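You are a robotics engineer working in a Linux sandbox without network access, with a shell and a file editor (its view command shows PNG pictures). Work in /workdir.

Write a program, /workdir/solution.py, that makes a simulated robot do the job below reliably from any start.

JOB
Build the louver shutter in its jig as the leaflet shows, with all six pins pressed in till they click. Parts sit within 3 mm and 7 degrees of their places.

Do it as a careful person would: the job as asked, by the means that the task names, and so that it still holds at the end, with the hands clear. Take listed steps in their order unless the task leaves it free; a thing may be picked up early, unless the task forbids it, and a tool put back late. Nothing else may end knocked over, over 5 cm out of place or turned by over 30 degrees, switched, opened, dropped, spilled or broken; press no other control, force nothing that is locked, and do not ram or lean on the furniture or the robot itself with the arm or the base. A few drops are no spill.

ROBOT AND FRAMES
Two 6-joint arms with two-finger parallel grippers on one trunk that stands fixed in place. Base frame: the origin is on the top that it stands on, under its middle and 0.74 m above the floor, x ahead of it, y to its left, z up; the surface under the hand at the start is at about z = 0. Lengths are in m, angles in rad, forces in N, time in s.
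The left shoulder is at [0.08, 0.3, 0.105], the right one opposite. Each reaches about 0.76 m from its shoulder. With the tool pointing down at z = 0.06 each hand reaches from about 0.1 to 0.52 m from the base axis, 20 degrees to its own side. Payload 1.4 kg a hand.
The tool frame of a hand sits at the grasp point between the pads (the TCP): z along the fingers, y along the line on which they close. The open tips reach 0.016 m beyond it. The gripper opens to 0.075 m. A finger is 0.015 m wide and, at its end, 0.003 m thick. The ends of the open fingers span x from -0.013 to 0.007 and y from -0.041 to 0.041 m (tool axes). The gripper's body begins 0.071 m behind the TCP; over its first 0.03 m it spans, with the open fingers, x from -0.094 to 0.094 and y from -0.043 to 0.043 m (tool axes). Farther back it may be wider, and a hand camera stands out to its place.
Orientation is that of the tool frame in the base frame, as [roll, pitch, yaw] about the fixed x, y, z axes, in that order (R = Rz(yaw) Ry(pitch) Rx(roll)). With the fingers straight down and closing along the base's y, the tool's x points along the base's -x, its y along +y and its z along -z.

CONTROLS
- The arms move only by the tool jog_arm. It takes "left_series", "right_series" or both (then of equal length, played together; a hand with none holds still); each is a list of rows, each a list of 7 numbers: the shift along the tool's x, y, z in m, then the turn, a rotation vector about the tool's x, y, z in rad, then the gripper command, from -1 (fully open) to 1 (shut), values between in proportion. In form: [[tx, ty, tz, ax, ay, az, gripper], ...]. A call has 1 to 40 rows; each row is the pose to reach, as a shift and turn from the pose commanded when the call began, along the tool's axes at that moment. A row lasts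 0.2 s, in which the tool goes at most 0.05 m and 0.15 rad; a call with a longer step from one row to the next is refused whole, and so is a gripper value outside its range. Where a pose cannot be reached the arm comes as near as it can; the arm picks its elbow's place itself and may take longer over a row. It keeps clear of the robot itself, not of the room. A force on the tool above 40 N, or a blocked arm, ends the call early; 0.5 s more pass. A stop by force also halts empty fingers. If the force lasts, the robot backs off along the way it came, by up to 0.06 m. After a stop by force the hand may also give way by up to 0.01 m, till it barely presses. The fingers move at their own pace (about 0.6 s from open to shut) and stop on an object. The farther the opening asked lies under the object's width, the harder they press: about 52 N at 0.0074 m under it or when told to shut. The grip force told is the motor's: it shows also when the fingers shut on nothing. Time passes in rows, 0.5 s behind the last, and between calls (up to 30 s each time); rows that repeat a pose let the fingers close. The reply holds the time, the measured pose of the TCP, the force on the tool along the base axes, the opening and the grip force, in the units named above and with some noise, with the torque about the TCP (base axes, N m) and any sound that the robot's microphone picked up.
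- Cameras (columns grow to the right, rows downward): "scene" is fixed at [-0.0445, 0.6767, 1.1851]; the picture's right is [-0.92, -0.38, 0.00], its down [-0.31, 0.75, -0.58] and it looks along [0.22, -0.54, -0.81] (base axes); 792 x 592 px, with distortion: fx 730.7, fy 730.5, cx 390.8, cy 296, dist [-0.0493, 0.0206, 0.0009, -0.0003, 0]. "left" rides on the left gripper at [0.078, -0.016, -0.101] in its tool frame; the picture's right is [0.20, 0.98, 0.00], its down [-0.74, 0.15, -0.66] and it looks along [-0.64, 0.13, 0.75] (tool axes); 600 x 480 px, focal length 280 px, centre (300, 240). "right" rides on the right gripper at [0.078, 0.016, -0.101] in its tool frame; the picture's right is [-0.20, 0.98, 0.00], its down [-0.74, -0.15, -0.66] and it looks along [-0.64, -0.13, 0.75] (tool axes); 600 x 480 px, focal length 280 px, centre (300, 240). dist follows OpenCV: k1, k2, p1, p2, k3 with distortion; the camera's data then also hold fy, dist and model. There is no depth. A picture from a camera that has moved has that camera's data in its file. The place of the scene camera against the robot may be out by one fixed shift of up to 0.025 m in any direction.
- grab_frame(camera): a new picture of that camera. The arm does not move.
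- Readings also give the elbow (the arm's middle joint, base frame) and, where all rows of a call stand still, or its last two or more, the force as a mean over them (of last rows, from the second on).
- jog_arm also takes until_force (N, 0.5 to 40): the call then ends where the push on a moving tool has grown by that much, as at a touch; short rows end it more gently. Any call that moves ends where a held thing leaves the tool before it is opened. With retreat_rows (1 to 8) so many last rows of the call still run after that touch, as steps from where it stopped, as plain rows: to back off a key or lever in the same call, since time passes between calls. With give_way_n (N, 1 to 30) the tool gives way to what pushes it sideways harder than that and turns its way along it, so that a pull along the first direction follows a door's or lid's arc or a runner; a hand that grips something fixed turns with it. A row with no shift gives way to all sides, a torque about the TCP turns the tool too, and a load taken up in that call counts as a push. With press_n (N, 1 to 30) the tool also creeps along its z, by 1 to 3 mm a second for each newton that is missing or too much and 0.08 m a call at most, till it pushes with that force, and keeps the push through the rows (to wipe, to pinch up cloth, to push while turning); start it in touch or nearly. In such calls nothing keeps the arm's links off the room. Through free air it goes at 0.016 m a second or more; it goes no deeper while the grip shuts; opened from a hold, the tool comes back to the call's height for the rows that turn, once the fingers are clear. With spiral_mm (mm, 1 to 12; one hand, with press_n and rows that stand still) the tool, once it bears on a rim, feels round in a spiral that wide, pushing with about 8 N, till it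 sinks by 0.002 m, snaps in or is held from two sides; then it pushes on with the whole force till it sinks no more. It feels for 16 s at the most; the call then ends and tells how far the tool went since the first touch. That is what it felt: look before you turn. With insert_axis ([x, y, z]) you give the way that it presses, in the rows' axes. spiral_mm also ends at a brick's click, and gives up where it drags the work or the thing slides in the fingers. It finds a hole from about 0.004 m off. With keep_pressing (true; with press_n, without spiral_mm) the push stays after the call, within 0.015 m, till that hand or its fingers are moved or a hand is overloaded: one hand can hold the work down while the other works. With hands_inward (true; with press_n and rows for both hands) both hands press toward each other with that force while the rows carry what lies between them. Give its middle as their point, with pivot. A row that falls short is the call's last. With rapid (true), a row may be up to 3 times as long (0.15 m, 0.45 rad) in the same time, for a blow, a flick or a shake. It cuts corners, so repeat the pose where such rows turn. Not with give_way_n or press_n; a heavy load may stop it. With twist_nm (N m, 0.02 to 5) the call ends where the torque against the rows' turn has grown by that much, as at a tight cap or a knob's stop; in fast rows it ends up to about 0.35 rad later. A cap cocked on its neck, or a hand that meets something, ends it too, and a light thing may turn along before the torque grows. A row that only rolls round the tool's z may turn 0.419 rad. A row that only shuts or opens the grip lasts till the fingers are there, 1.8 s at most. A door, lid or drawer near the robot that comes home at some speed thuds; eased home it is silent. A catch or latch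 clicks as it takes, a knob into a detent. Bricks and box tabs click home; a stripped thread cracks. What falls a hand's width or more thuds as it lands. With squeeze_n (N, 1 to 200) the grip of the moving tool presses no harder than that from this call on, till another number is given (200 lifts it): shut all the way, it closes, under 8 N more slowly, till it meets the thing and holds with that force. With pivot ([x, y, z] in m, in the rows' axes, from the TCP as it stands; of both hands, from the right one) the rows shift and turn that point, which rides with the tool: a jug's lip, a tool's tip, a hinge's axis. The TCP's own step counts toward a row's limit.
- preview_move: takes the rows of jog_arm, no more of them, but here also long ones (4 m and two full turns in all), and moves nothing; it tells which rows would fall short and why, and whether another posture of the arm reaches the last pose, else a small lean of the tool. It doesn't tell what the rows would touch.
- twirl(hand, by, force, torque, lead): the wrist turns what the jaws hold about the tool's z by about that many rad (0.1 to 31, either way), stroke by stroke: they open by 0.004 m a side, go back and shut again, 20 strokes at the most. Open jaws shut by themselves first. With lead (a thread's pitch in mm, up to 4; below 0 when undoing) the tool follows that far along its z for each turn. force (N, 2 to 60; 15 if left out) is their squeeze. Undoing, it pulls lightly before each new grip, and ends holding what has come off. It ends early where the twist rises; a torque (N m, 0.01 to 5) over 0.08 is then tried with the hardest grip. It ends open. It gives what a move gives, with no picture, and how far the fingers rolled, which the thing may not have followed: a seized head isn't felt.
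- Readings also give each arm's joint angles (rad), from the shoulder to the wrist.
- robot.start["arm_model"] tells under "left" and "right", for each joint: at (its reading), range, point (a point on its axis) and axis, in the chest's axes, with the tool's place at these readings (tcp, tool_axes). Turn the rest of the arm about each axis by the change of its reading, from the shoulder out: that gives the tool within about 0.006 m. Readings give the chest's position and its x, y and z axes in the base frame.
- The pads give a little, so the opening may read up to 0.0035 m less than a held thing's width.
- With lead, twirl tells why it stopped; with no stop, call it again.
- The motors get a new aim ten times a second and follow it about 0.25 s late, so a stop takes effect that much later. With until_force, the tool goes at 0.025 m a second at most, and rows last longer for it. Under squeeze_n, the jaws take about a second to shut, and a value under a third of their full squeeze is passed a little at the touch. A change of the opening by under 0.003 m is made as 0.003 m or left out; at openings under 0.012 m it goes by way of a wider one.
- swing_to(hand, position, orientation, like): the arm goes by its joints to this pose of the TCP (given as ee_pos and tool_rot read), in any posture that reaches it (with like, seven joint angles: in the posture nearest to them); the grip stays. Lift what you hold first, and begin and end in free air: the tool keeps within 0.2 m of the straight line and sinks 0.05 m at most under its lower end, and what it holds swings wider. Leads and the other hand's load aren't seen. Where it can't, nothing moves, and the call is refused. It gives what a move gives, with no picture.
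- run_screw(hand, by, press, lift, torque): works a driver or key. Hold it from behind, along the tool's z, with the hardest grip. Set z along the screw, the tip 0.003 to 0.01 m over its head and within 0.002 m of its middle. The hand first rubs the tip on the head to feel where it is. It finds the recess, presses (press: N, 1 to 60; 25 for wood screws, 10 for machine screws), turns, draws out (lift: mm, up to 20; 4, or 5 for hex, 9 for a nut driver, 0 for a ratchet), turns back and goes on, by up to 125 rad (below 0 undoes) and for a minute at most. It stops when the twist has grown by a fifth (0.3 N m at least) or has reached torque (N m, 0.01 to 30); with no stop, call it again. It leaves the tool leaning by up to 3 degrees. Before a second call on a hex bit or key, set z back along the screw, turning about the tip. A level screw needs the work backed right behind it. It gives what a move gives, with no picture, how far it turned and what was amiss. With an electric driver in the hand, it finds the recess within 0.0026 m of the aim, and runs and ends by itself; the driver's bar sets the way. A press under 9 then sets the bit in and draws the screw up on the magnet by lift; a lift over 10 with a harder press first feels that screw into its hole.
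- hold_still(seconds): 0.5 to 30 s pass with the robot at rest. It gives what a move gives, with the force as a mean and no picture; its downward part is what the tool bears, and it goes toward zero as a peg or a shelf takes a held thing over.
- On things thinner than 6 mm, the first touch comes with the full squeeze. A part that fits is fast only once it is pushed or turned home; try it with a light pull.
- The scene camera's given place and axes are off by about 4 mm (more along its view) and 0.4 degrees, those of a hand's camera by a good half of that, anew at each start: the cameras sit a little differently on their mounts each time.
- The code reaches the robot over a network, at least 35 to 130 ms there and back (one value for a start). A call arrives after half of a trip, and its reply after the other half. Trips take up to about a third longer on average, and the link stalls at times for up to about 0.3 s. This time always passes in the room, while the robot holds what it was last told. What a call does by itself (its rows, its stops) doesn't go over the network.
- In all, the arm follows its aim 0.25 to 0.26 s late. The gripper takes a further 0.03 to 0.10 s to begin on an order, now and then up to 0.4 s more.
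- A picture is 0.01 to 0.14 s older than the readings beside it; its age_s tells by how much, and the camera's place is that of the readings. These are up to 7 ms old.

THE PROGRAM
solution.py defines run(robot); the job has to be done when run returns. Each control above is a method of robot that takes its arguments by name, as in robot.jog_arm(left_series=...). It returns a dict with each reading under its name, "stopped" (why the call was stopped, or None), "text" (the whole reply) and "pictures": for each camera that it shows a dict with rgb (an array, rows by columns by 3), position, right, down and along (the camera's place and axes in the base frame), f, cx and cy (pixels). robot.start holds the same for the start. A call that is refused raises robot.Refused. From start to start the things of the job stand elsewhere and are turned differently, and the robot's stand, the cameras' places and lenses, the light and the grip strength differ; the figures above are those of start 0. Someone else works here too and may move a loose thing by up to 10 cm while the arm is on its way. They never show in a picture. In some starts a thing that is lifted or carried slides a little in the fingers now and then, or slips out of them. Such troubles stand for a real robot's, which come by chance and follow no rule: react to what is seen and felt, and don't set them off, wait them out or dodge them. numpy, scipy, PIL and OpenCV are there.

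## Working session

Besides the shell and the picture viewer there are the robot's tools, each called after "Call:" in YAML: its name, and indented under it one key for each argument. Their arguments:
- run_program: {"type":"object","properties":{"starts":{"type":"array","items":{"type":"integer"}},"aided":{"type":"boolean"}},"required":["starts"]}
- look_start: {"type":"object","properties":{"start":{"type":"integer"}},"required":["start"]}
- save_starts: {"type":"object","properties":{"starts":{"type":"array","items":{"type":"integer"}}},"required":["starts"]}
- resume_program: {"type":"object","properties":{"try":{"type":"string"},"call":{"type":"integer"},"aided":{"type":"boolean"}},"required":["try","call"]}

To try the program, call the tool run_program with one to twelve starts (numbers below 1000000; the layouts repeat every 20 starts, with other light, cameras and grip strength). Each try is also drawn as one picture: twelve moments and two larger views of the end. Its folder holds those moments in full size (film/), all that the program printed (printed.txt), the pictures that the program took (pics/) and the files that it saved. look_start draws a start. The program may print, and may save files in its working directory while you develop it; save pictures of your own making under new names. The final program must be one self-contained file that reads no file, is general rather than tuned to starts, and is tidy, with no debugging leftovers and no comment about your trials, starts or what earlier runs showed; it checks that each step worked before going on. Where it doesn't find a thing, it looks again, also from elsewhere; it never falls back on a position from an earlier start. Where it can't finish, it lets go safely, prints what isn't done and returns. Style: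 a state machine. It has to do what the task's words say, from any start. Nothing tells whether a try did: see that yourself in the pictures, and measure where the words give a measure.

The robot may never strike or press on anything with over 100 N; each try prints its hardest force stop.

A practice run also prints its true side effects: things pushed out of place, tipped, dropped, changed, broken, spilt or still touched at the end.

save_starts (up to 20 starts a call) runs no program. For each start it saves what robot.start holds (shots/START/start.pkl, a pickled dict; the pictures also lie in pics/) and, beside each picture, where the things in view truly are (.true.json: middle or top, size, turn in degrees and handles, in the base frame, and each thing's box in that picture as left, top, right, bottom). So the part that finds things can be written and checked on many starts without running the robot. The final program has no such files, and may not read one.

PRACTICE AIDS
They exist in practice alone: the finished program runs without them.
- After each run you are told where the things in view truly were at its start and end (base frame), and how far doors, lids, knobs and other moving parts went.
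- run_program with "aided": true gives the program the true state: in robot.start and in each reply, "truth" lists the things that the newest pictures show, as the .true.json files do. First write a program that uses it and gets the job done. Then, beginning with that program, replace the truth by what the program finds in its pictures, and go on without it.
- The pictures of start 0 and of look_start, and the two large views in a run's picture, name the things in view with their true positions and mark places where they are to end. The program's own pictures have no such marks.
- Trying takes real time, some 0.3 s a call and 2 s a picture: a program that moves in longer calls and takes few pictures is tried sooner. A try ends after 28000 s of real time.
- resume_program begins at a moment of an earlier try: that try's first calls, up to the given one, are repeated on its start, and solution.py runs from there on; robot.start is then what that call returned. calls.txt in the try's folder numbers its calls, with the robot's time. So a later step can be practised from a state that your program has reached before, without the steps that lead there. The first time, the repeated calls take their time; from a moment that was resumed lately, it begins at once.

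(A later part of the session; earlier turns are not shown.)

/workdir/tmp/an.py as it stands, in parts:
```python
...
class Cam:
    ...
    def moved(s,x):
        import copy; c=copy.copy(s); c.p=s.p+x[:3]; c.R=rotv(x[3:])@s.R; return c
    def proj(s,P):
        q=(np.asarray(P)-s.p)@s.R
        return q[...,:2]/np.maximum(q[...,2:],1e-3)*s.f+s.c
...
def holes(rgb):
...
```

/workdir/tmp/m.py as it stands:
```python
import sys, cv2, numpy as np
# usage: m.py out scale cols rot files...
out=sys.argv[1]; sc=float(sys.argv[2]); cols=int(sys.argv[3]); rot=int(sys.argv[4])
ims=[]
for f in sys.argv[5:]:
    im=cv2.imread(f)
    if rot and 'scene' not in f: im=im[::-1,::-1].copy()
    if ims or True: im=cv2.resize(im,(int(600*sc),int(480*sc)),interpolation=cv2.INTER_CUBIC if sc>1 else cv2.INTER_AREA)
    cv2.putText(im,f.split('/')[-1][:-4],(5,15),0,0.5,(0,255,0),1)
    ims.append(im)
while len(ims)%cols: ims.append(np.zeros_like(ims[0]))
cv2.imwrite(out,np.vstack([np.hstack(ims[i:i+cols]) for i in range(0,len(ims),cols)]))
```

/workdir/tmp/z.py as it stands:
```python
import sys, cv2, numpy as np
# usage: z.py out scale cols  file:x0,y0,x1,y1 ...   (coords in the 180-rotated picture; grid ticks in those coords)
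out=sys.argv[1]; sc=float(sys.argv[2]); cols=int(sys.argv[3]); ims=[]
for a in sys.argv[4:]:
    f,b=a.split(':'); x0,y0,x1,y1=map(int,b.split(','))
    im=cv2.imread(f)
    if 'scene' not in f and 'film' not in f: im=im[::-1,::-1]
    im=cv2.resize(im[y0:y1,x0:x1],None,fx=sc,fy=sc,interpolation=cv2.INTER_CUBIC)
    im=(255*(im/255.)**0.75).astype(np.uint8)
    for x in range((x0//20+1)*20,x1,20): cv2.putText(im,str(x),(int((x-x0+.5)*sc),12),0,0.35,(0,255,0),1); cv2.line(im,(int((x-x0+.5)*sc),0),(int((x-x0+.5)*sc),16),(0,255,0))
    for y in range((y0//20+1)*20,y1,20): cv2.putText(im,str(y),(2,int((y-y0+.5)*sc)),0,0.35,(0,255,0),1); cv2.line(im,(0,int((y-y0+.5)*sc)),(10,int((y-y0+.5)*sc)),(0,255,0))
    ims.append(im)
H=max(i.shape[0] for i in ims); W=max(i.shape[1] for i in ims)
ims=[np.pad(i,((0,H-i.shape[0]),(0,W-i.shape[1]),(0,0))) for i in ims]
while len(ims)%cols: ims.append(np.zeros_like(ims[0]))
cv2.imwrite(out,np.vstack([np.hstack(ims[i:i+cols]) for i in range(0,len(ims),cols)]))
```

```bash
cd /workdir; cat > solution.py <<'E'
import numpy as np, pickle, time
from scipy.spatial.transform import Rotation as Rot

def rotv(v): return Rot.from_rotvec(v).as_matrix()
DOWN=np.diag([-1.,1,-1])
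def ori(yaw=0,pitch=0,roll=0):
    return rotv([0,0,yaw])@rotv([0,pitch,0])@rotv([roll,0,0])@DOWN

def run(robot):
    log=[]
    def swing(h,p,R):
        try:
            return robot.swing_to(hand=h,position=list(map(float,p)),orientation=list(map(float,Rot.from_matrix(R).as_euler('xyz'))))
        except robot.Refused as e:
            print('refused',h,p,e)
    def jog(h,rows,tag,pic=True,cam=None):
        t=time.time()
        r=robot.jog_arm(**{h+'_series':rows})
        g=robot.grab_frame(camera=cam or h) if pic else None
        log.append((tag,h,rows,r,g))
    y0=0.045
    swing('left',[0.33,y0+0.1,0.10],ori())
    jog('left',[[0,0,0,0,0,0,-1]],'A')
    for ax in (1,2,0):
        for s in [1]*4+[-1]*8+[1]*4:
            row=[0,0,0,0,0,0,-1]; row[ax]=0.0015*s
            jog('left',[row],'A')
    for g in (-1,-0.5,0,0.25,0.6,0.85,1):
        jog('left',[[0,0,0,0,0,0,g]]*3,'C')
    jog('left',[[0,0,0,0,0,0,-1]]*3,'C',False)
    swing('left',[0.33,0.3,0.13],ori())
    swing('right',[0.33,y0-0.1,0.10],ori())
    for g in (-1,-0.5,0,0.25,0.6,0.85,1):
        jog('right',[[0,0,0,0,0,0,g]]*3,'C')
    jog('right',[[0,0,0,0,0,0,0.6]]*3,'C',False)
    swing('right',[0.33,-0.1,0.13],ori())
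    swing('left',[0.30,0.12,0.16],ori(-1.57,-0.6))
    for yaw in (0,0.78,1.57,2.4,-0.78):
        swing('right',[0.33,-0.1,0.12],ori(yaw))
        jog('right',[[0,0,0,0,0,0,0.6]],'B',cam='left')
    pickle.dump(log,open('log.pkl','wb'))
E
```

```text
(no output)
```

Call:
run_program:
  starts: [2]

```text
start 2: the program ran to its end; ended at 88 s after 148 calls; force stops 0; side effects: none; picture: runs/005_start2/film.png
truly, at the start (base frame, m): louver slat middle [0.284, 0.295, 0.028], turned -90.0 degrees; louver slat middle [0.284, 0.335, 0.028], turned -90.0 degrees; louver slat middle [0.284, 0.375, 0.028], turned -90.0 degrees; louver slat middle [0.284, 0.415, 0.028], turned -90.0 degrees; louver slat middle [0.284, 0.455, 0.028], turned -90.0 degrees; louver slat middle [0.284, -0.205, 0.028], turned -90.0 degrees; louver slat middle [0.284, -0.245, 0.028], turned -90.0 degrees; louver slat middle [0.284, -0.285, 0.028], turned -90.0 degrees; louver slat middle [0.284, -0.325, 0.028], turned -90.0 degrees; louver slat middle [0.284, -0.365, 0.028], turned -90.0 degrees; middle rail middle [0.446, 0.365, 0.035], turned 0.0 degrees; cover strip middle [0.431, 0.045, 0.028], turned -90.0 degrees; cover strip middle [0.495, 0.045, 0.028], turned -90.0 degrees; strip pin middle [0.293, -0.169, 0.019], turned 152.0 degrees; strip pin middle [0.392, -0.279, 0.019], turned 155.0 degrees; strip pin middle [0.471, -0.361, 0.019], turned -99.0 degrees
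truly, at the end (base frame, m): louver slat middle [0.284, 0.295, 0.028], turned -90.0 degrees; louver slat middle [0.284, 0.335, 0.028], turned -90.0 degrees; louver slat middle [0.284, 0.375, 0.028], turned -90.0 degrees; louver slat middle [0.284, 0.415, 0.028], turned -90.0 degrees; louver slat middle [0.284, 0.455, 0.028], turned -90.0 degrees; louver slat middle [0.284, -0.205, 0.028], turned -90.0 degrees; louver slat middle [0.284, -0.245, 0.028], turned -90.0 degrees; louver slat middle [0.284, -0.285, 0.028], turned -90.0 degrees; louver slat middle [0.284, -0.325, 0.028], turned -90.0 degrees; louver slat middle [0.284, -0.365, 0.028], turned -90.0 degrees; middle rail middle [0.446, 0.365, 0.035], turned 0.0 degrees; cover strip middle [0.431, 0.045, 0.028], turned -90.0 degrees; cover strip middle [0.495, 0.045, 0.028], turned -90.0 degrees; strip pin middle [0.293, -0.169, 0.019], turned 152.0 degrees; strip pin middle [0.392, -0.279, 0.019], turned 155.0 degrees; strip pin middle [0.403, -0.376, 0.019], turned -177.0 degrees
```

```bash
cd /workdir/tmp; cat > t5.py <<'E'
from an import *
from scipy.optimize import least_squares
L=pickle.load(open('../runs/005_start2/log.pkl','rb'))
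def model():
    xc,a,b,zf=0.284,0.084,0.170,0.0413
    P=[(xc+sa*a,sb*b,zf) for sa in(-1,1) for sb in (-1,0,1)]
    P+=[(x,sb*b,0.031) for x in (0.431,0.495) for sb in (-1,0,1)]
    return np.array(P)+[0,0.045,0]
M=model(); cmd=np.zeros(3); r0=None; d=np.r_[-.001,-.002,-.002,0,-0.022,0]
for tag,h,rows,r,g in L:
    if tag!='A': continue
    c=Cam(g['pictures'][h]); H=holes(c.rgb)
    U=c.moved(d).proj(M); D=np.linalg.norm(H[:,None,:2]-U[None],axis=2); k=D.min(1)<8
    s=least_squares(lambda x:(c.moved(x).proj(M[D[k].argmin(1)])-H[k,:2]).ravel(),d,x_scale=0.01); d=s.x
    cmd+=np.array(rows[0][:3])*[-1,1,-1]
    c2=c.moved(d); tcp=c2.p+c2.R@c.R.T@(np.array(r['left_ee_pos'])-c.p)
    if r0 is None: r0=np.array(r['left_ee_pos']); print(r0)
    print(r['t'],k.sum(),(cmd*1000).round(1),((r['left_ee_pos']-r0-cmd)*1000).round(1),'true-read',((tcp-r['left_ee_pos'])*1000).round(1),np.degrees(d[3:]).round(2),r['left_joint angles'],r['left_wrist_force'])
for tag,h,rows,r,g in L:
    if tag=='C': print(h,rows[0][6],r[h+'_opening'],r[h+'_grasp_force'])
E
python3 t5.py; cd ..; P=runs/005_start2/pics; F=($(ls $P/*.png)); python3 tmp/m.py tmp/b.png 1.05 3 1 ${F[@]: -5} ${F[@]: -7:1}
```

```text
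[0.3287 0.145  0.0996]
2.0 1 [0. 0. 0.] [0. 0. 0.] true-read [ 1.  -2.1 -0.4] [-0.   -1.26 -0.  ] [0.457, 0.307, 0.0, 1.574, 1.271, 1.564, 0.45] [3.3, -0.8, 0.4]
3.0 1 [0.  1.5 0. ] [ 0.4 -0.6 -0.1] true-read [ 0.3 -3.1 -0.4] [-0.01 -1.25 -0.01] [0.454, 0.307, 0.0, 1.574, 1.271, 1.564, 0.45] [2.8, -2.0, 0.2]
3.9 1 [0. 3. 0.] [ 0.1 -1.4  0.1] true-read [-0.  -3.6 -0.4] [-0.01 -1.25 -0.02] [0.452, 0.304, 0.0, 1.576, 1.271, 1.564, 0.45] [2.7, -2.0, 1.3]
4.9 1 [0.  4.5 0. ] [ 0.1 -0.7  0.5] true-read [ 0.  -3.6 -0.4] [-0.01 -1.25 -0.02] [0.447, 0.3, 0.0, 1.58, 1.271, 1.564, 0.45] [3.9, -2.2, 0.7]
5.9 1 [0. 6. 0.] [-0.3 -0.8  0. ] true-read [-0.1 -3.5 -0.5] [-0.01 -1.25 -0.02] [0.443, 0.297, 0.0, 1.587, 1.271, 1.564, 0.45] [2.9, -3.4, 0.1]
6.8 1 [0.  4.5 0. ] [-0.5 -0.6  0.2] true-read [ 0.9 -2.1 -0.4] [-0.   -1.26 -0.  ] [0.447, 0.298, 0.0, 1.585, 1.269, 1.564, 0.45] [-1.6, 0.8, -2.3]
7.8 1 [0. 3. 0.] [-0.4  0.3  0.4] true-read [ 1.3 -1.6 -0.4] [ 0.   -1.26  0.  ] [0.449, 0.298, 0.0, 1.583, 1.269, 1.564, 0.45] [-1.6, -0.1, -1.3]
8.7 1 [0.  1.5 0. ] [-0.5 -0.1  0.9] true-read [ 1.4 -1.9 -0.2] [ 0.   -1.26  0.  ] [0.454, 0.298, 0.0, 1.578, 1.269, 1.564, 0.45] [-3.0, 2.0, -1.0]
9.7 1 [0. 0. 0.] [0.3 0.8 1.4] true-read [ 1.8 -1.7  0. ] [ 0.   -1.27  0.  ] [0.456, 0.3, 0.0, 1.574, 1.269, 1.564, 0.45] [-2.5, 2.2, -0.7]
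10.6 1 [ 0.  -1.5  0. ] [-0.3  0.7  1.1] true-read [ 1.5 -1.9 -0.1] [-0.   -1.26  0.  ] [0.461, 0.302, 0.0, 1.574, 1.269, 1.564, 0.454] [-3.1, 2.3, -1.0]
11.6 1 [ 0. -3.  0.] [-0.8  1.   0.6] true-read [ 1.7 -1.8 -0. ] [ 0.   -1.27  0.  ] [0.464, 0.304, 0.0, 1.574, 1.269, 1.564, 0.457] [-2.8, 2.3, -1.8]
12.5 1 [ 0.  -4.5  0. ] [0.2 0.2 1. ] true-read [ 1.5 -1.8 -0.2] [ 0.   -1.26  0.  ] [0.468, 0.307, 0.0, 1.566, 1.271, 1.564, 0.463] [-4.0, 2.5, -0.4]
13.5 1 [ 0. -6.  0.] [0.  0.2 0.5] true-read [ 1.5 -1.8 -0.2] [ 0.   -1.26  0.  ] [0.473, 0.311, 0.0, 1.564, 1.271, 1.564, 0.466] [-2.6, 3.1, -1.4]
14.4 1 [ 0.  -4.5  0. ] [ 0.7 -0.4  0.8] true-read [ 0.7 -2.9 -0.2] [-0.01 -1.26 -0.01] [0.469, 0.311, 0.0, 1.564, 1.271, 1.564, 0.466] [-3.2, 1.1, -1.5]
15.4 1 [ 0. -3.  0.] [ 1.  -1.3  0.8] true-read [ 0.2 -3.4 -0.3] [-0.01 -1.25 -0.01] [0.468, 0.311, 0.0, 1.564, 1.271, 1.564, 0.466] [0.6, -0.2, -0.1]
16.3 1 [ 0.  -1.5  0. ] [-0.2 -0.7 -0.7] true-read [ 0.1 -3.4 -0.5] [-0.01 -1.25 -0.01] [0.463, 0.309, 0.0, 1.573, 1.269, 1.564, 0.466] [3.5, -1.8, 0.6]
17.3 1 [ 0. -0.  0.] [-0.1 -0.7 -0.5] true-read [ 0.1 -3.4 -0.4] [-0.01 -1.25 -0.01] [0.457, 0.307, 0.0, 1.574, 1.269, 1.564, 0.466] [3.7, -2.6, 0.7]
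18.2 1 [ 0.  -0.  -1.5] [ 0.  -0.4  0.8] true-read [ 0.3 -3.4 -0.3] [-0.01 -1.25 -0.01] [0.457, 0.307, 0.0, 1.574, 1.269, 1.564, 0.464] [2.3, -1.9, 1.1]
19.2 1 [ 0. -0. -3.] [-0.5 -0.5  0.3] true-read [ 0.5 -3.1 -0.3] [-0.01 -1.25 -0.01] [0.457, 0.307, 0.0, 1.583, 1.262, 1.564, 0.464] [2.8, -0.4, 0.9]
20.1 1 [ 0.  -0.  -4.5] [ 0.  -0.1  0.6] true-read [ 0.2 -3.6 -0.3] [-0.01 -1.25 -0.01] [0.457, 0.307, 0.0, 1.587, 1.257, 1.564, 0.464] [3.1, -2.3, 0.9]
21.0 1 [ 0. -0. -6.] [ 0.1 -0.5  1.3] true-read [ 0.3 -3.2 -0.4] [-0.01 -1.25 -0.01] [0.457, 0.307, 0.0, 1.592, 1.251, 1.564, 0.464] [2.7, -1.3, 1.3]
22.0 1 [ 0.  -0.  -4.5] [ 0.  -0.5 -0.6] true-read [ 0.4 -2.9 -0.5] [-0.01 -1.25 -0.01] [0.457, 0.307, 0.0, 1.593, 1.25, 1.564, 0.464] [0.0, -0.5, -0.6]
22.9 1 [ 0. -0. -3.] [ 0.8 -0.4 -1.5] true-read [ 0.1 -3.3 -0.5] [-0.01 -1.25 -0.01] [0.457, 0.307, 0.0, 1.59, 1.25, 1.564, 0.464] [-1.3, -0.4, -1.7]
23.9 1 [ 0.  -0.  -1.5] [ 1.5 -1.4 -1.6] true-read [ 0.5 -3.  -0.4] [-0.01 -1.25 -0.01] [0.457, 0.307, 0.0, 1.585, 1.251, 1.564, 0.464] [0.0, 0.5, -0.7]
24.8 1 [ 0. -0. -0.] [ 1.2 -1.5 -2.2] true-read [ 0.7 -2.9 -0.3] [-0.01 -1.26 -0.01] [0.459, 0.305, 0.0, 1.581, 1.257, 1.564, 0.464] [0.5, 0.3, -2.2]
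25.8 1 [ 0.  -0.   1.5] [ 1.5 -0.9 -1.9] true-read [ 0.2 -3.7 -0.2] [-0.02 -1.25 -0.02] [0.457, 0.305, 0.0, 1.574, 1.264, 1.564, 0.464] [-0.9, -0.6, -1.0]
26.7 1 [ 0. -0.  3.] [ 2.1 -1.4 -0.8] true-read [ 0.4 -3.1 -0.3] [-0.01 -1.25 -0.01] [0.457, 0.307, 0.0, 1.564, 1.272, 1.564, 0.464] [-0.8, 0.2, -1.8]
27.8 1 [ 0.  -0.   4.5] [ 1.6 -1.4 -1. ] true-read [ 0.7 -3.  -0.2] [-0.01 -1.26 -0.01] [0.457, 0.305, 0.0, 1.56, 1.278, 1.564, 0.464] [0.0, -1.0, -1.1]
28.8 1 [ 0. -0.  6.] [ 1.6 -1.3 -1.5] true-read [ 0.8 -2.8 -0.2] [-0.01 -1.26 -0.01] [0.459, 0.305, 0.0, 1.555, 1.283, 1.564, 0.464] [-0.3, 0.0, -1.5]
29.8 1 [ 0.  -0.   4.5] [ 1.6 -1.4  0. ] true-read [ 0.9 -2.7 -0.2] [-0.01 -1.26 -0.01] [0.459, 0.305, 0.0, 1.557, 1.281, 1.564, 0.464] [2.3, -0.8, -0.1]
30.7 1 [ 0. -0.  3.] [ 0.2 -0.9  0.2] true-read [ 0.7 -2.4 -0.5] [-0.   -1.26 -0.  ] [0.459, 0.305, 0.0, 1.562, 1.281, 1.564, 0.464] [2.6, -1.0, 1.3]
31.6 1 [ 0.  -0.   1.5] [-1.  -0.5  0.3] true-read [ 0.6 -2.8 -0.4] [-0.01 -1.25 -0.01] [0.459, 0.305, 0.0, 1.569, 1.279, 1.564, 0.464] [2.9, -1.2, 1.4]
32.8 1 [ 0. -0.  0.] [-0.3 -1.   1. ] true-read [ 0.8 -2.8 -0.2] [-0.01 -1.26 -0.01] [0.459, 0.305, 0.0, 1.571, 1.274, 1.564, 0.464] [2.7, -1.4, 1.4]
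33.7 1 [-1.5 -0.   0. ] [ 0.4 -0.5  0.1] true-read [ 0.7 -2.6 -0.4] [-0.   -1.26 -0.01] [0.459, 0.305, 0.0, 1.574, 1.272, 1.564, 0.464] [4.5, -1.8, 1.0]
34.7 1 [-3. -0.  0.] [ 0.4 -0.4  0.1] true-read [ 1.2 -1.8 -0.4] [ 0.   -1.26  0.  ] [0.461, 0.298, 0.0, 1.583, 1.271, 1.564, 0.464] [3.8, -2.2, 1.2]
35.8 1 [-4.5 -0.   0. ] [ 0.4 -0.1  0.4] true-read [ 1.2 -1.8 -0.4] [ 0.   -1.26  0.  ] [0.463, 0.293, 0.0, 1.59, 1.269, 1.564, 0.464] [4.5, -1.2, 1.3]
36.8 1 [-6. -0.  0.] [0.4 0.1 0.6] true-read [ 1.4 -1.7 -0.3] [ 0.   -1.26  0.  ] [0.464, 0.286, 0.0, 1.597, 1.267, 1.564, 0.464] [3.4, -1.5, 0.2]
37.8 1 [-4.5 -0.   0. ] [-0.9  0.2  0.4] true-read [ 1.3 -1.8 -0.3] [ 0.   -1.26  0.  ] [0.464, 0.288, 0.0, 1.597, 1.267, 1.564, 0.464] [0.4, 0.4, 0.2]
38.7 1 [-3. -0.  0.] [-1.2 -0.1  1.1] true-read [ 1.1 -2.  -0.4] [ 0.   -1.26 -0.  ] [0.463, 0.288, 0.0, 1.592, 1.267, 1.564, 0.464] [-3.3, 1.3, -0.7]
39.6 1 [-1.5 -0.   0. ] [-1.1 -0.1  1. ] true-read [ 0.6 -3.1 -0.2] [-0.01 -1.26 -0.01] [0.461, 0.293, 0.0, 1.587, 1.267, 1.566, 0.464] [-3.6, 1.8, -0.9]
40.6 1 [-0. -0.  0.] [-0.6 -0.6  1.7] true-read [ 0.2 -3.7 -0.2] [-0.02 -1.25 -0.02] [0.459, 0.298, 0.0, 1.578, 1.269, 1.566, 0.464] [-3.1, 1.8, -0.8]
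41.6 1 [ 1.5 -0.   0. ] [-0.4 -0.5  0.7] true-read [ 0.4 -3.6 -0.1] [-0.02 -1.25 -0.01] [0.457, 0.304, 0.0, 1.571, 1.269, 1.566, 0.464] [-3.4, 0.8, -1.2]
42.5 1 [ 3. -0.  0.] [ 0.3 -0.9  1. ] true-read [ 0.2 -3.8 -0.2] [-0.02 -1.25 -0.02] [0.456, 0.309, 0.0, 1.564, 1.269, 1.566, 0.463] [-3.8, 1.0, -1.1]
43.5 1 [ 4.5 -0.   0. ] [ 1.  -1.5  1.2] true-read [ 0.3 -3.7 -0.1] [-0.02 -1.25 -0.02] [0.454, 0.316, 0.0, 1.553, 1.269, 1.566, 0.461] [-4.3, 1.1, -1.2]
44.4 1 [ 6. -0.  0.] [ 0.8 -1.7  0.8] true-read [ 0.4 -3.9  0. ] [-0.02 -1.25 -0.02] [0.452, 0.321, 0.0, 1.548, 1.269, 1.566, 0.459] [-3.9, 0.6, -1.3]
45.4 1 [ 4.5 -0.   0. ] [ 1.4 -1.3 -0. ] true-read [ 0.6 -3.3 -0.1] [-0.01 -1.26 -0.01] [0.452, 0.319, 0.0, 1.553, 1.269, 1.566, 0.459] [2.3, -1.8, 0.1]
46.3 1 [ 3. -0.  0.] [ 1.2 -1.4 -0.5] true-read [ 1.  -2.4 -0.2] [-0.   -1.26 -0.  ] [0.456, 0.319, 0.0, 1.559, 1.269, 1.566, 0.459] [3.7, -0.2, 0.1]
47.3 1 [ 1.5 -0.   0. ] [ 2.1 -1.  -0.6] true-read [ 1.  -2.5 -0.2] [-0.   -1.26 -0.  ] [0.456, 0.316, 0.0, 1.562, 1.269, 1.566, 0.459] [3.6, -2.1, 0.8]
48.2 1 [ 0. -0.  0.] [ 1.7 -0.8 -0.4] true-read [ 1.2 -2.  -0.3] [ 0.   -1.26 -0.  ] [0.457, 0.309, 0.0, 1.569, 1.269, 1.566, 0.459] [4.2, -2.1, 0.4]
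left -1 0.075 0.1
left -0.5 0.056 0.0
left 0 0.038 0.0
left 0.25 0.0279 0.1
left 0.6 0.015 0.1
left 0.85 0.0061 0.0
left 1 0.0 44.0
left -1 0.0749 0.0
right -1 0.075 0.1
right -0.5 0.056 0.1
right 0 0.038 0.0
right 0.25 0.0279 0.0
right 0.6 0.015 0.1
right 0.85 0.0061 0.1
right 1 0.0 44.0
right 0.6 0.015 0.0
```

View /workdir/tmp/b.png

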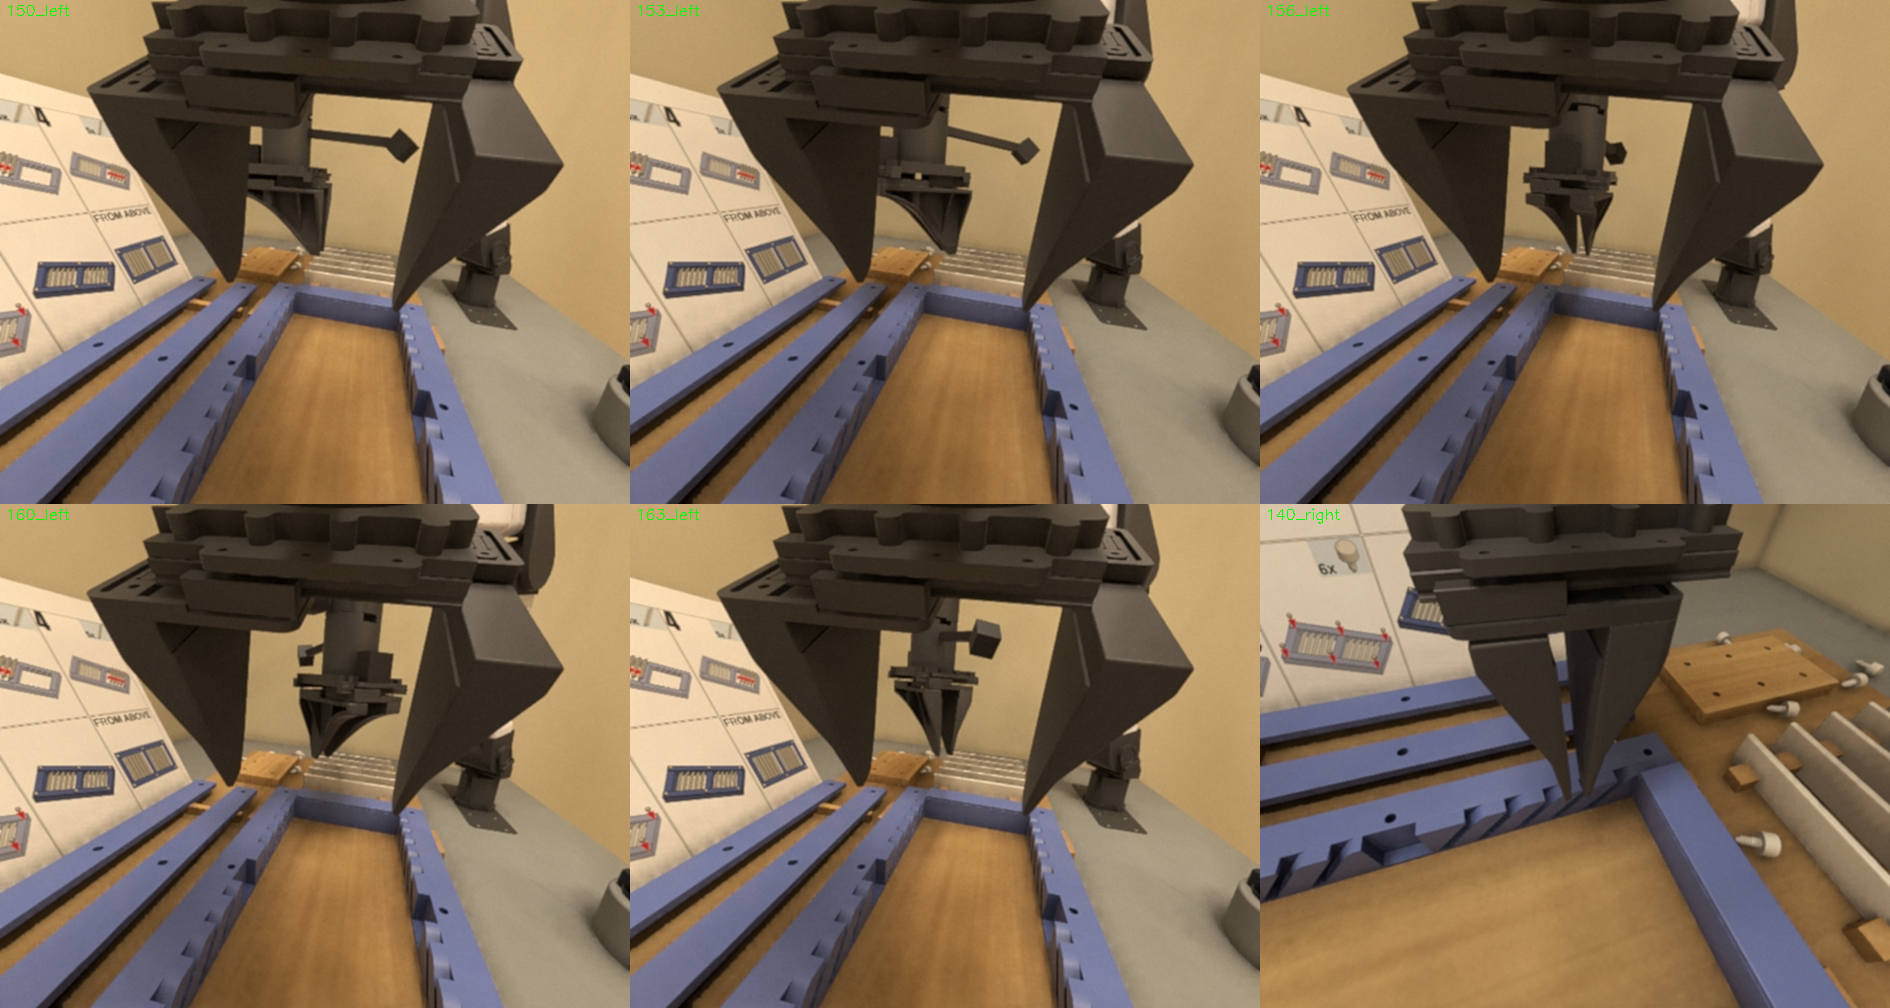

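```bash
cd /workdir; P=runs/005_start2/pics; python3 tmp/z.py tmp/a.png 4 3 $P/150_left.png:220,90,400,260 $P/156_left.png:230,90,380,260 $P/160_left.png:260,90,410,260; python3 tmp/z.py tmp/b.png 2.2 2 $P/140_right.png:130,0,480,330 $P/131_right.png:50,0,520,330 ; ls $P | grep png | tail -22 | tr '\n' ' '
```

```text
103_left.png 105_left.png 107_left.png 110_left.png 112_left.png 114_left.png 116_left.png 119_left.png 121_left.png 123_left.png 129_right.png 131_right.png 134_right.png 136_right.png 138_right.png 140_right.png 143_right.png 150_left.png 153_left.png 156_left.png 160_left.png 163_left.png 
```

View /workdir/tmp/a.png

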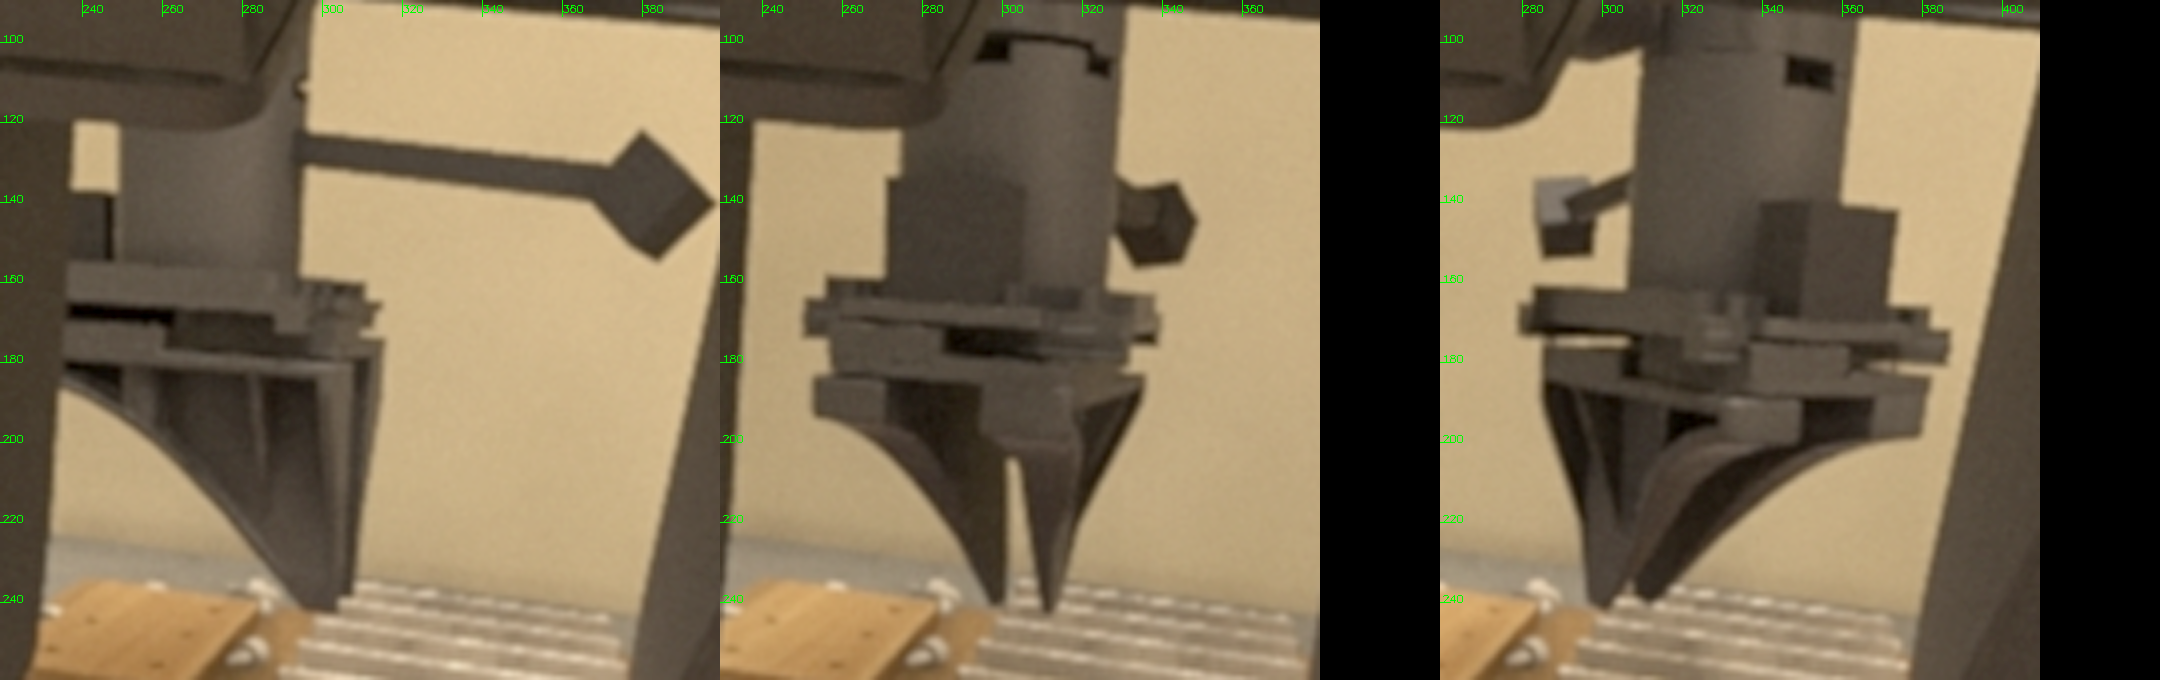

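```bash
cd /workdir; P=runs/005_start2/pics; python3 tmp/z.py tmp/a.png 3.3 3 $P/129_right.png:90,130,270,310 $P/138_right.png:200,130,400,310 $P/143_right.png:200,130,400,310 $P/129_right.png:330,130,510,310 $P/119_left.png:200,130,400,310 $P/123_left.png:200,130,400,310
```

```text
(no output)
```

View /workdir/tmp/a.png

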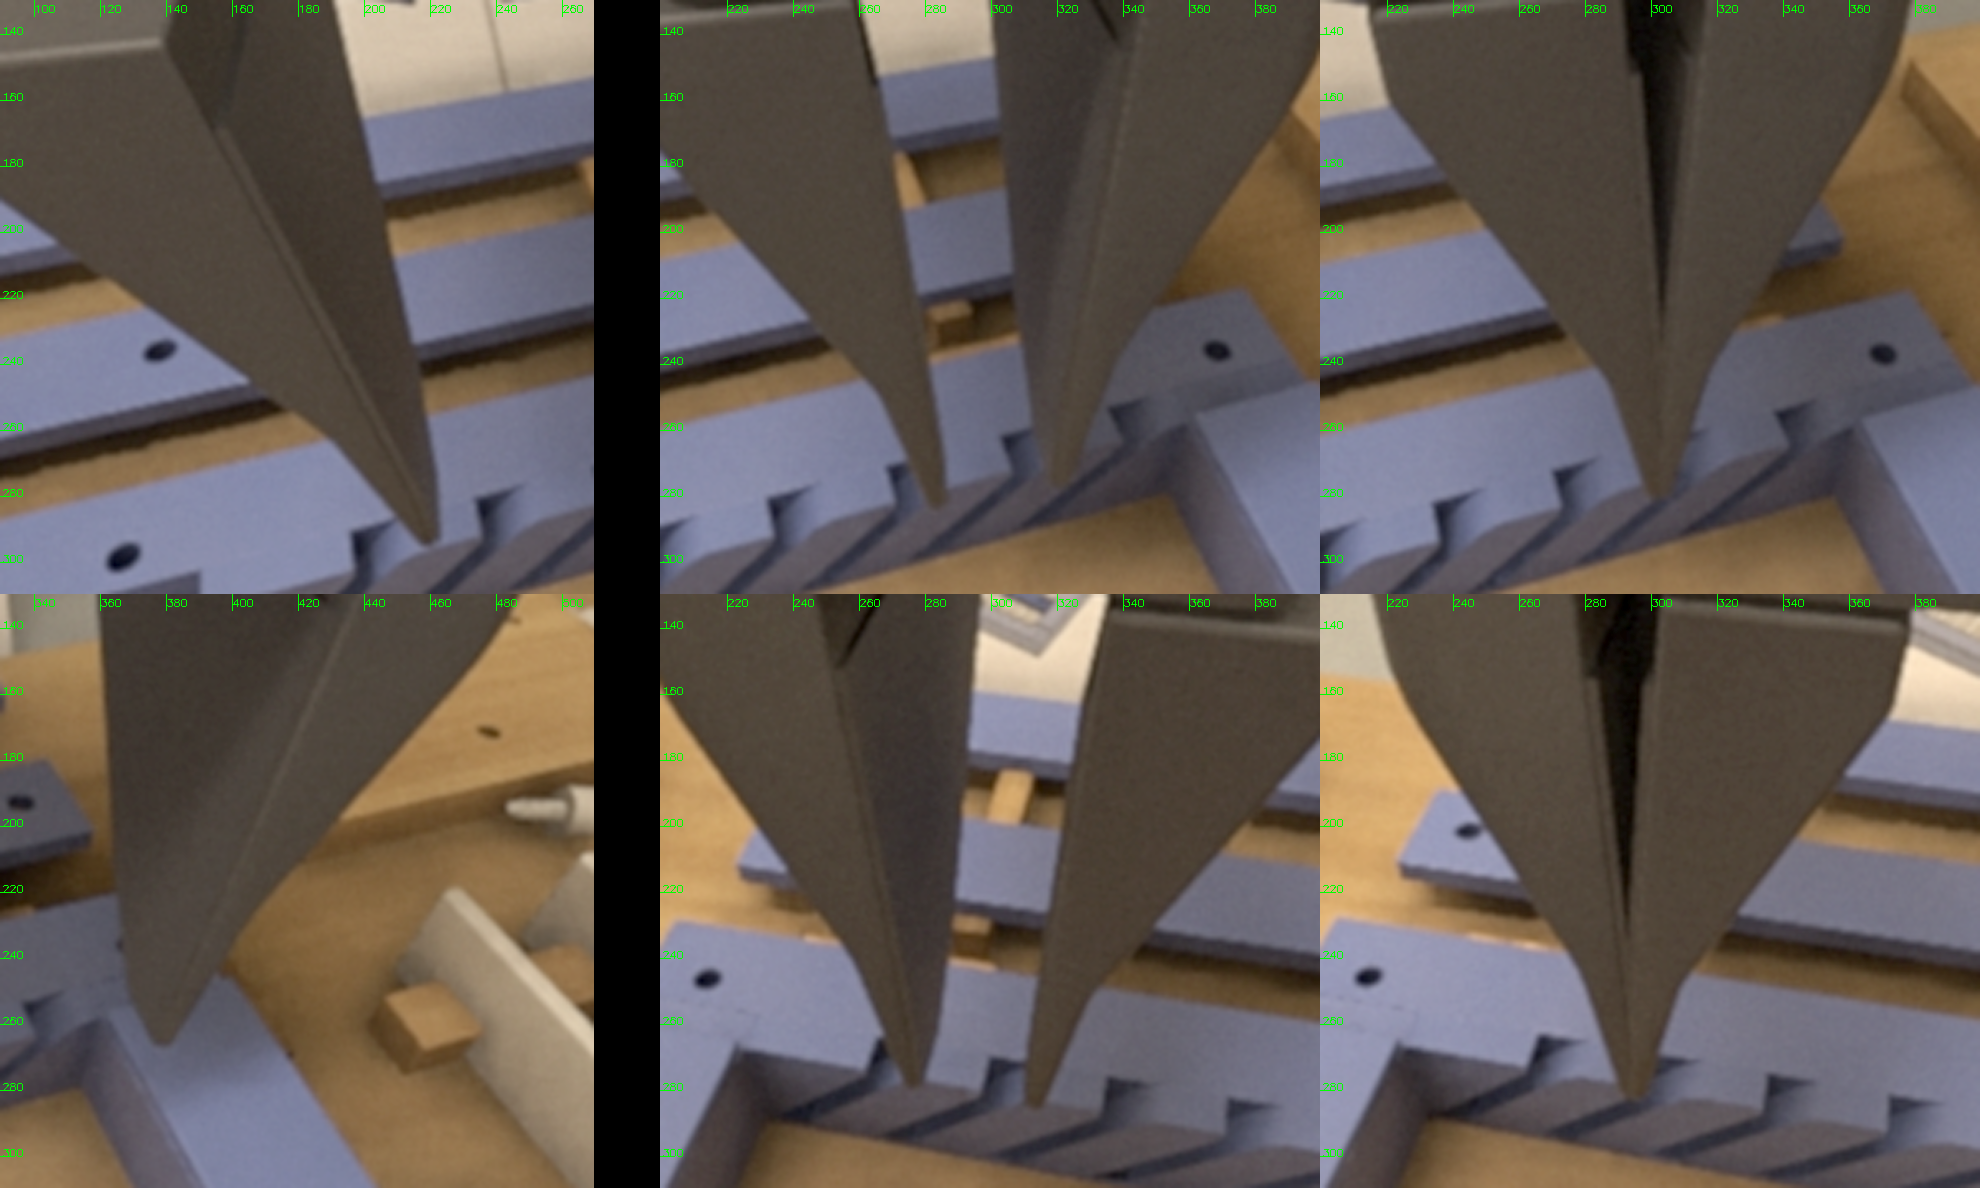

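```bash
cd /workdir/tmp; cat > t6.py <<'E'
from an import *
ms={'left':[],'right':[]}; ims={'left':[],'right':[]}
for i in range(20):
    s=pickle.load(open(f'../shots/{i}/start.pkl','rb'))
    for h in ms:
        c=Cam(s['pictures'][h]); Rr=Rot.from_euler('xyz',s[h+'_tool_rot']).as_matrix()
        ms[h].append(np.r_[(c.p-s[h+'_ee_pos'])@Rr*1000,np.degrees(Rot.from_matrix(Rr.T@c.R).as_rotvec())]); ims[h].append(c.rgb)
for h in ms:
    m=np.array(ms[h]); print(h,m.mean(0).round(2),m.std(0).round(2))
    # shift of the gripper body between starts
    ref=cv2.cvtColor(ims[h][2],cv2.COLOR_RGB2GRAY)[390:470,170:430]
    for i in range(0,20,2):
        g=cv2.cvtColor(ims[h][i],cv2.COLOR_RGB2GRAY)
        e=lambda a: cv2.Laplacian(cv2.GaussianBlur(np.log(a.astype(np.float32)+5),(0,0),1.5),cv2.CV_32F)
        r=cv2.matchTemplate(e(g)[370:480,150:450],e(ref),cv2.TM_CCOEFF_NORMED); _,v,_,l=cv2.minMaxLoc(r)
        print('  ',i,(m[i]-m.mean(0)).round(1),np.array(l)-20,round(v,2))
def mount(h):
    m=np.array(ms[h]).mean(0); return m[:3]/1000,rotv(np.radians(m[3:]))
def tri(h,obs):
    p,R=mount(h); A=[];b=[]
    for (u,v),dy in obs:
        d=R@np.array([(599-u-300)/279.8,(479-v-240)/279.8,1]); d/=np.linalg.norm(d)
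        M=np.eye(3)-np.outer(d,d); A.append(M); b.append(M@(p-[0,dy,0]))
    x,res,_,_=np.linalg.lstsq(np.vstack(A),np.concatenate(b),rcond=None); return (x*1000).round(1),np.sqrt(res)*1000
print('tip+',tri('right',[((218.5,294),.0375),((283,283),.0075)]))
print('tip-',tri('right',[((379,266),-.0375),((320,277),-.0075)]))
print('kink+',tri('right',[((190,262),.0375),((265,246),.0075),((286,244),0)]))
print('kink-',tri('right',[((404,227),-.0375),((338,240),-.0075),((317,240),0)]))
print('corner+',tri('right',[((139.5,143),.0375),((259,131),.0075)]))
E
python3 t6.py
```

```text
left [  78.17  -16.15 -101.31  -34.36  -27.98   74.69] [0.18 0.16 0.16 0.06 0.07 0.06]
   0 [ 0.4  0.   0.1 -0.1 -0.1  0. ] [-6  4] 0.54
   2 [-0.1  0.1  0.3  0.1 -0.   0. ] [0 0] 0.96
   4 [ 0.1 -0.1 -0.2  0.   0.1 -0. ] [-11   4] 0.85
   6 [-0.3  0.   0.1  0.  -0.  -0.1] [-16   1] 0.64
   8 [ 0.  -0.3  0.   0.  -0.1 -0.1] [-2  6] 0.72
   10 [-0.1  0.4 -0.1 -0.1 -0.  -0. ] [-9  0] 0.85
   12 [-0.1  0.3 -0.3 -0.  -0.   0. ] [ 6 -5] 0.71
   14 [-0.2 -0.2 -0.1  0.2  0.1  0. ] [-3  5] 0.8
   16 [-0.1 -0.1  0.2 -0.  -0.1  0. ] [-7  0] 0.7
   18 [-0.2  0.1 -0.2  0.  -0.1  0.1] [-15  -6] 0.58
right [ 78.36  16.17 -99.94 -29.53 -36.23  96.84] [0.3  0.33 0.13 0.08 0.05 0.06]
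   0 [-0.1  0.1 -0.1 -0.1 -0.   0. ] [ 9 -2] 0.74
   2 [ 0.2 -0.1 -0.2  0.1  0.1  0. ] [0 0] 0.98
   4 [ 0.3  0.2  0.   0.1  0.  -0.1] [-9 -8] 0.74
   6 [-0.2 -0.3 -0.3 -0.1 -0.1 -0.2] [  9 -17] 0.51
   8 [-0.2 -0.4  0.2  0.  -0.1 -0. ] [3 8] 0.73
   10 [ 0.4 -0.2  0.1 -0.   0.1 -0.1] [  2 -10] 0.61
   12 [ 0.3  0.7 -0.  -0.   0.   0. ] [1 2] 0.66
   14 [-0.6  0.6  0.1  0.2 -0.  -0. ] [ 5 -6] 0.88
   16 [-0.  -0.3  0.2  0.  -0.1  0. ] [-3  1] 0.8
   18 [ 0.4  0.1  0.2  0.  -0.1  0.1] [-5  2] 0.68
tip+ (array([ 6.9,  1.7, 13.6]), array([0.1248]))
tip- (array([ 7.8, -1.1, 12.7]), array([0.1904]))
kink+ (array([  6.3,   7. , -13.4]), array([1.3392]))
kink- (array([  7.9,  -6.4, -14.1]), array([1.2646]))
corner+ (array([  7.4,   4.8, -62.8]), array([0.0361]))
```

```bash
cd /workdir; P=runs/004_start2/pics; F=($(ls $P/*left.png)); python3 tmp/m.py tmp/b.png 1.05 3 1 ${F[@]:16:9}
```

```text
(no output)
```

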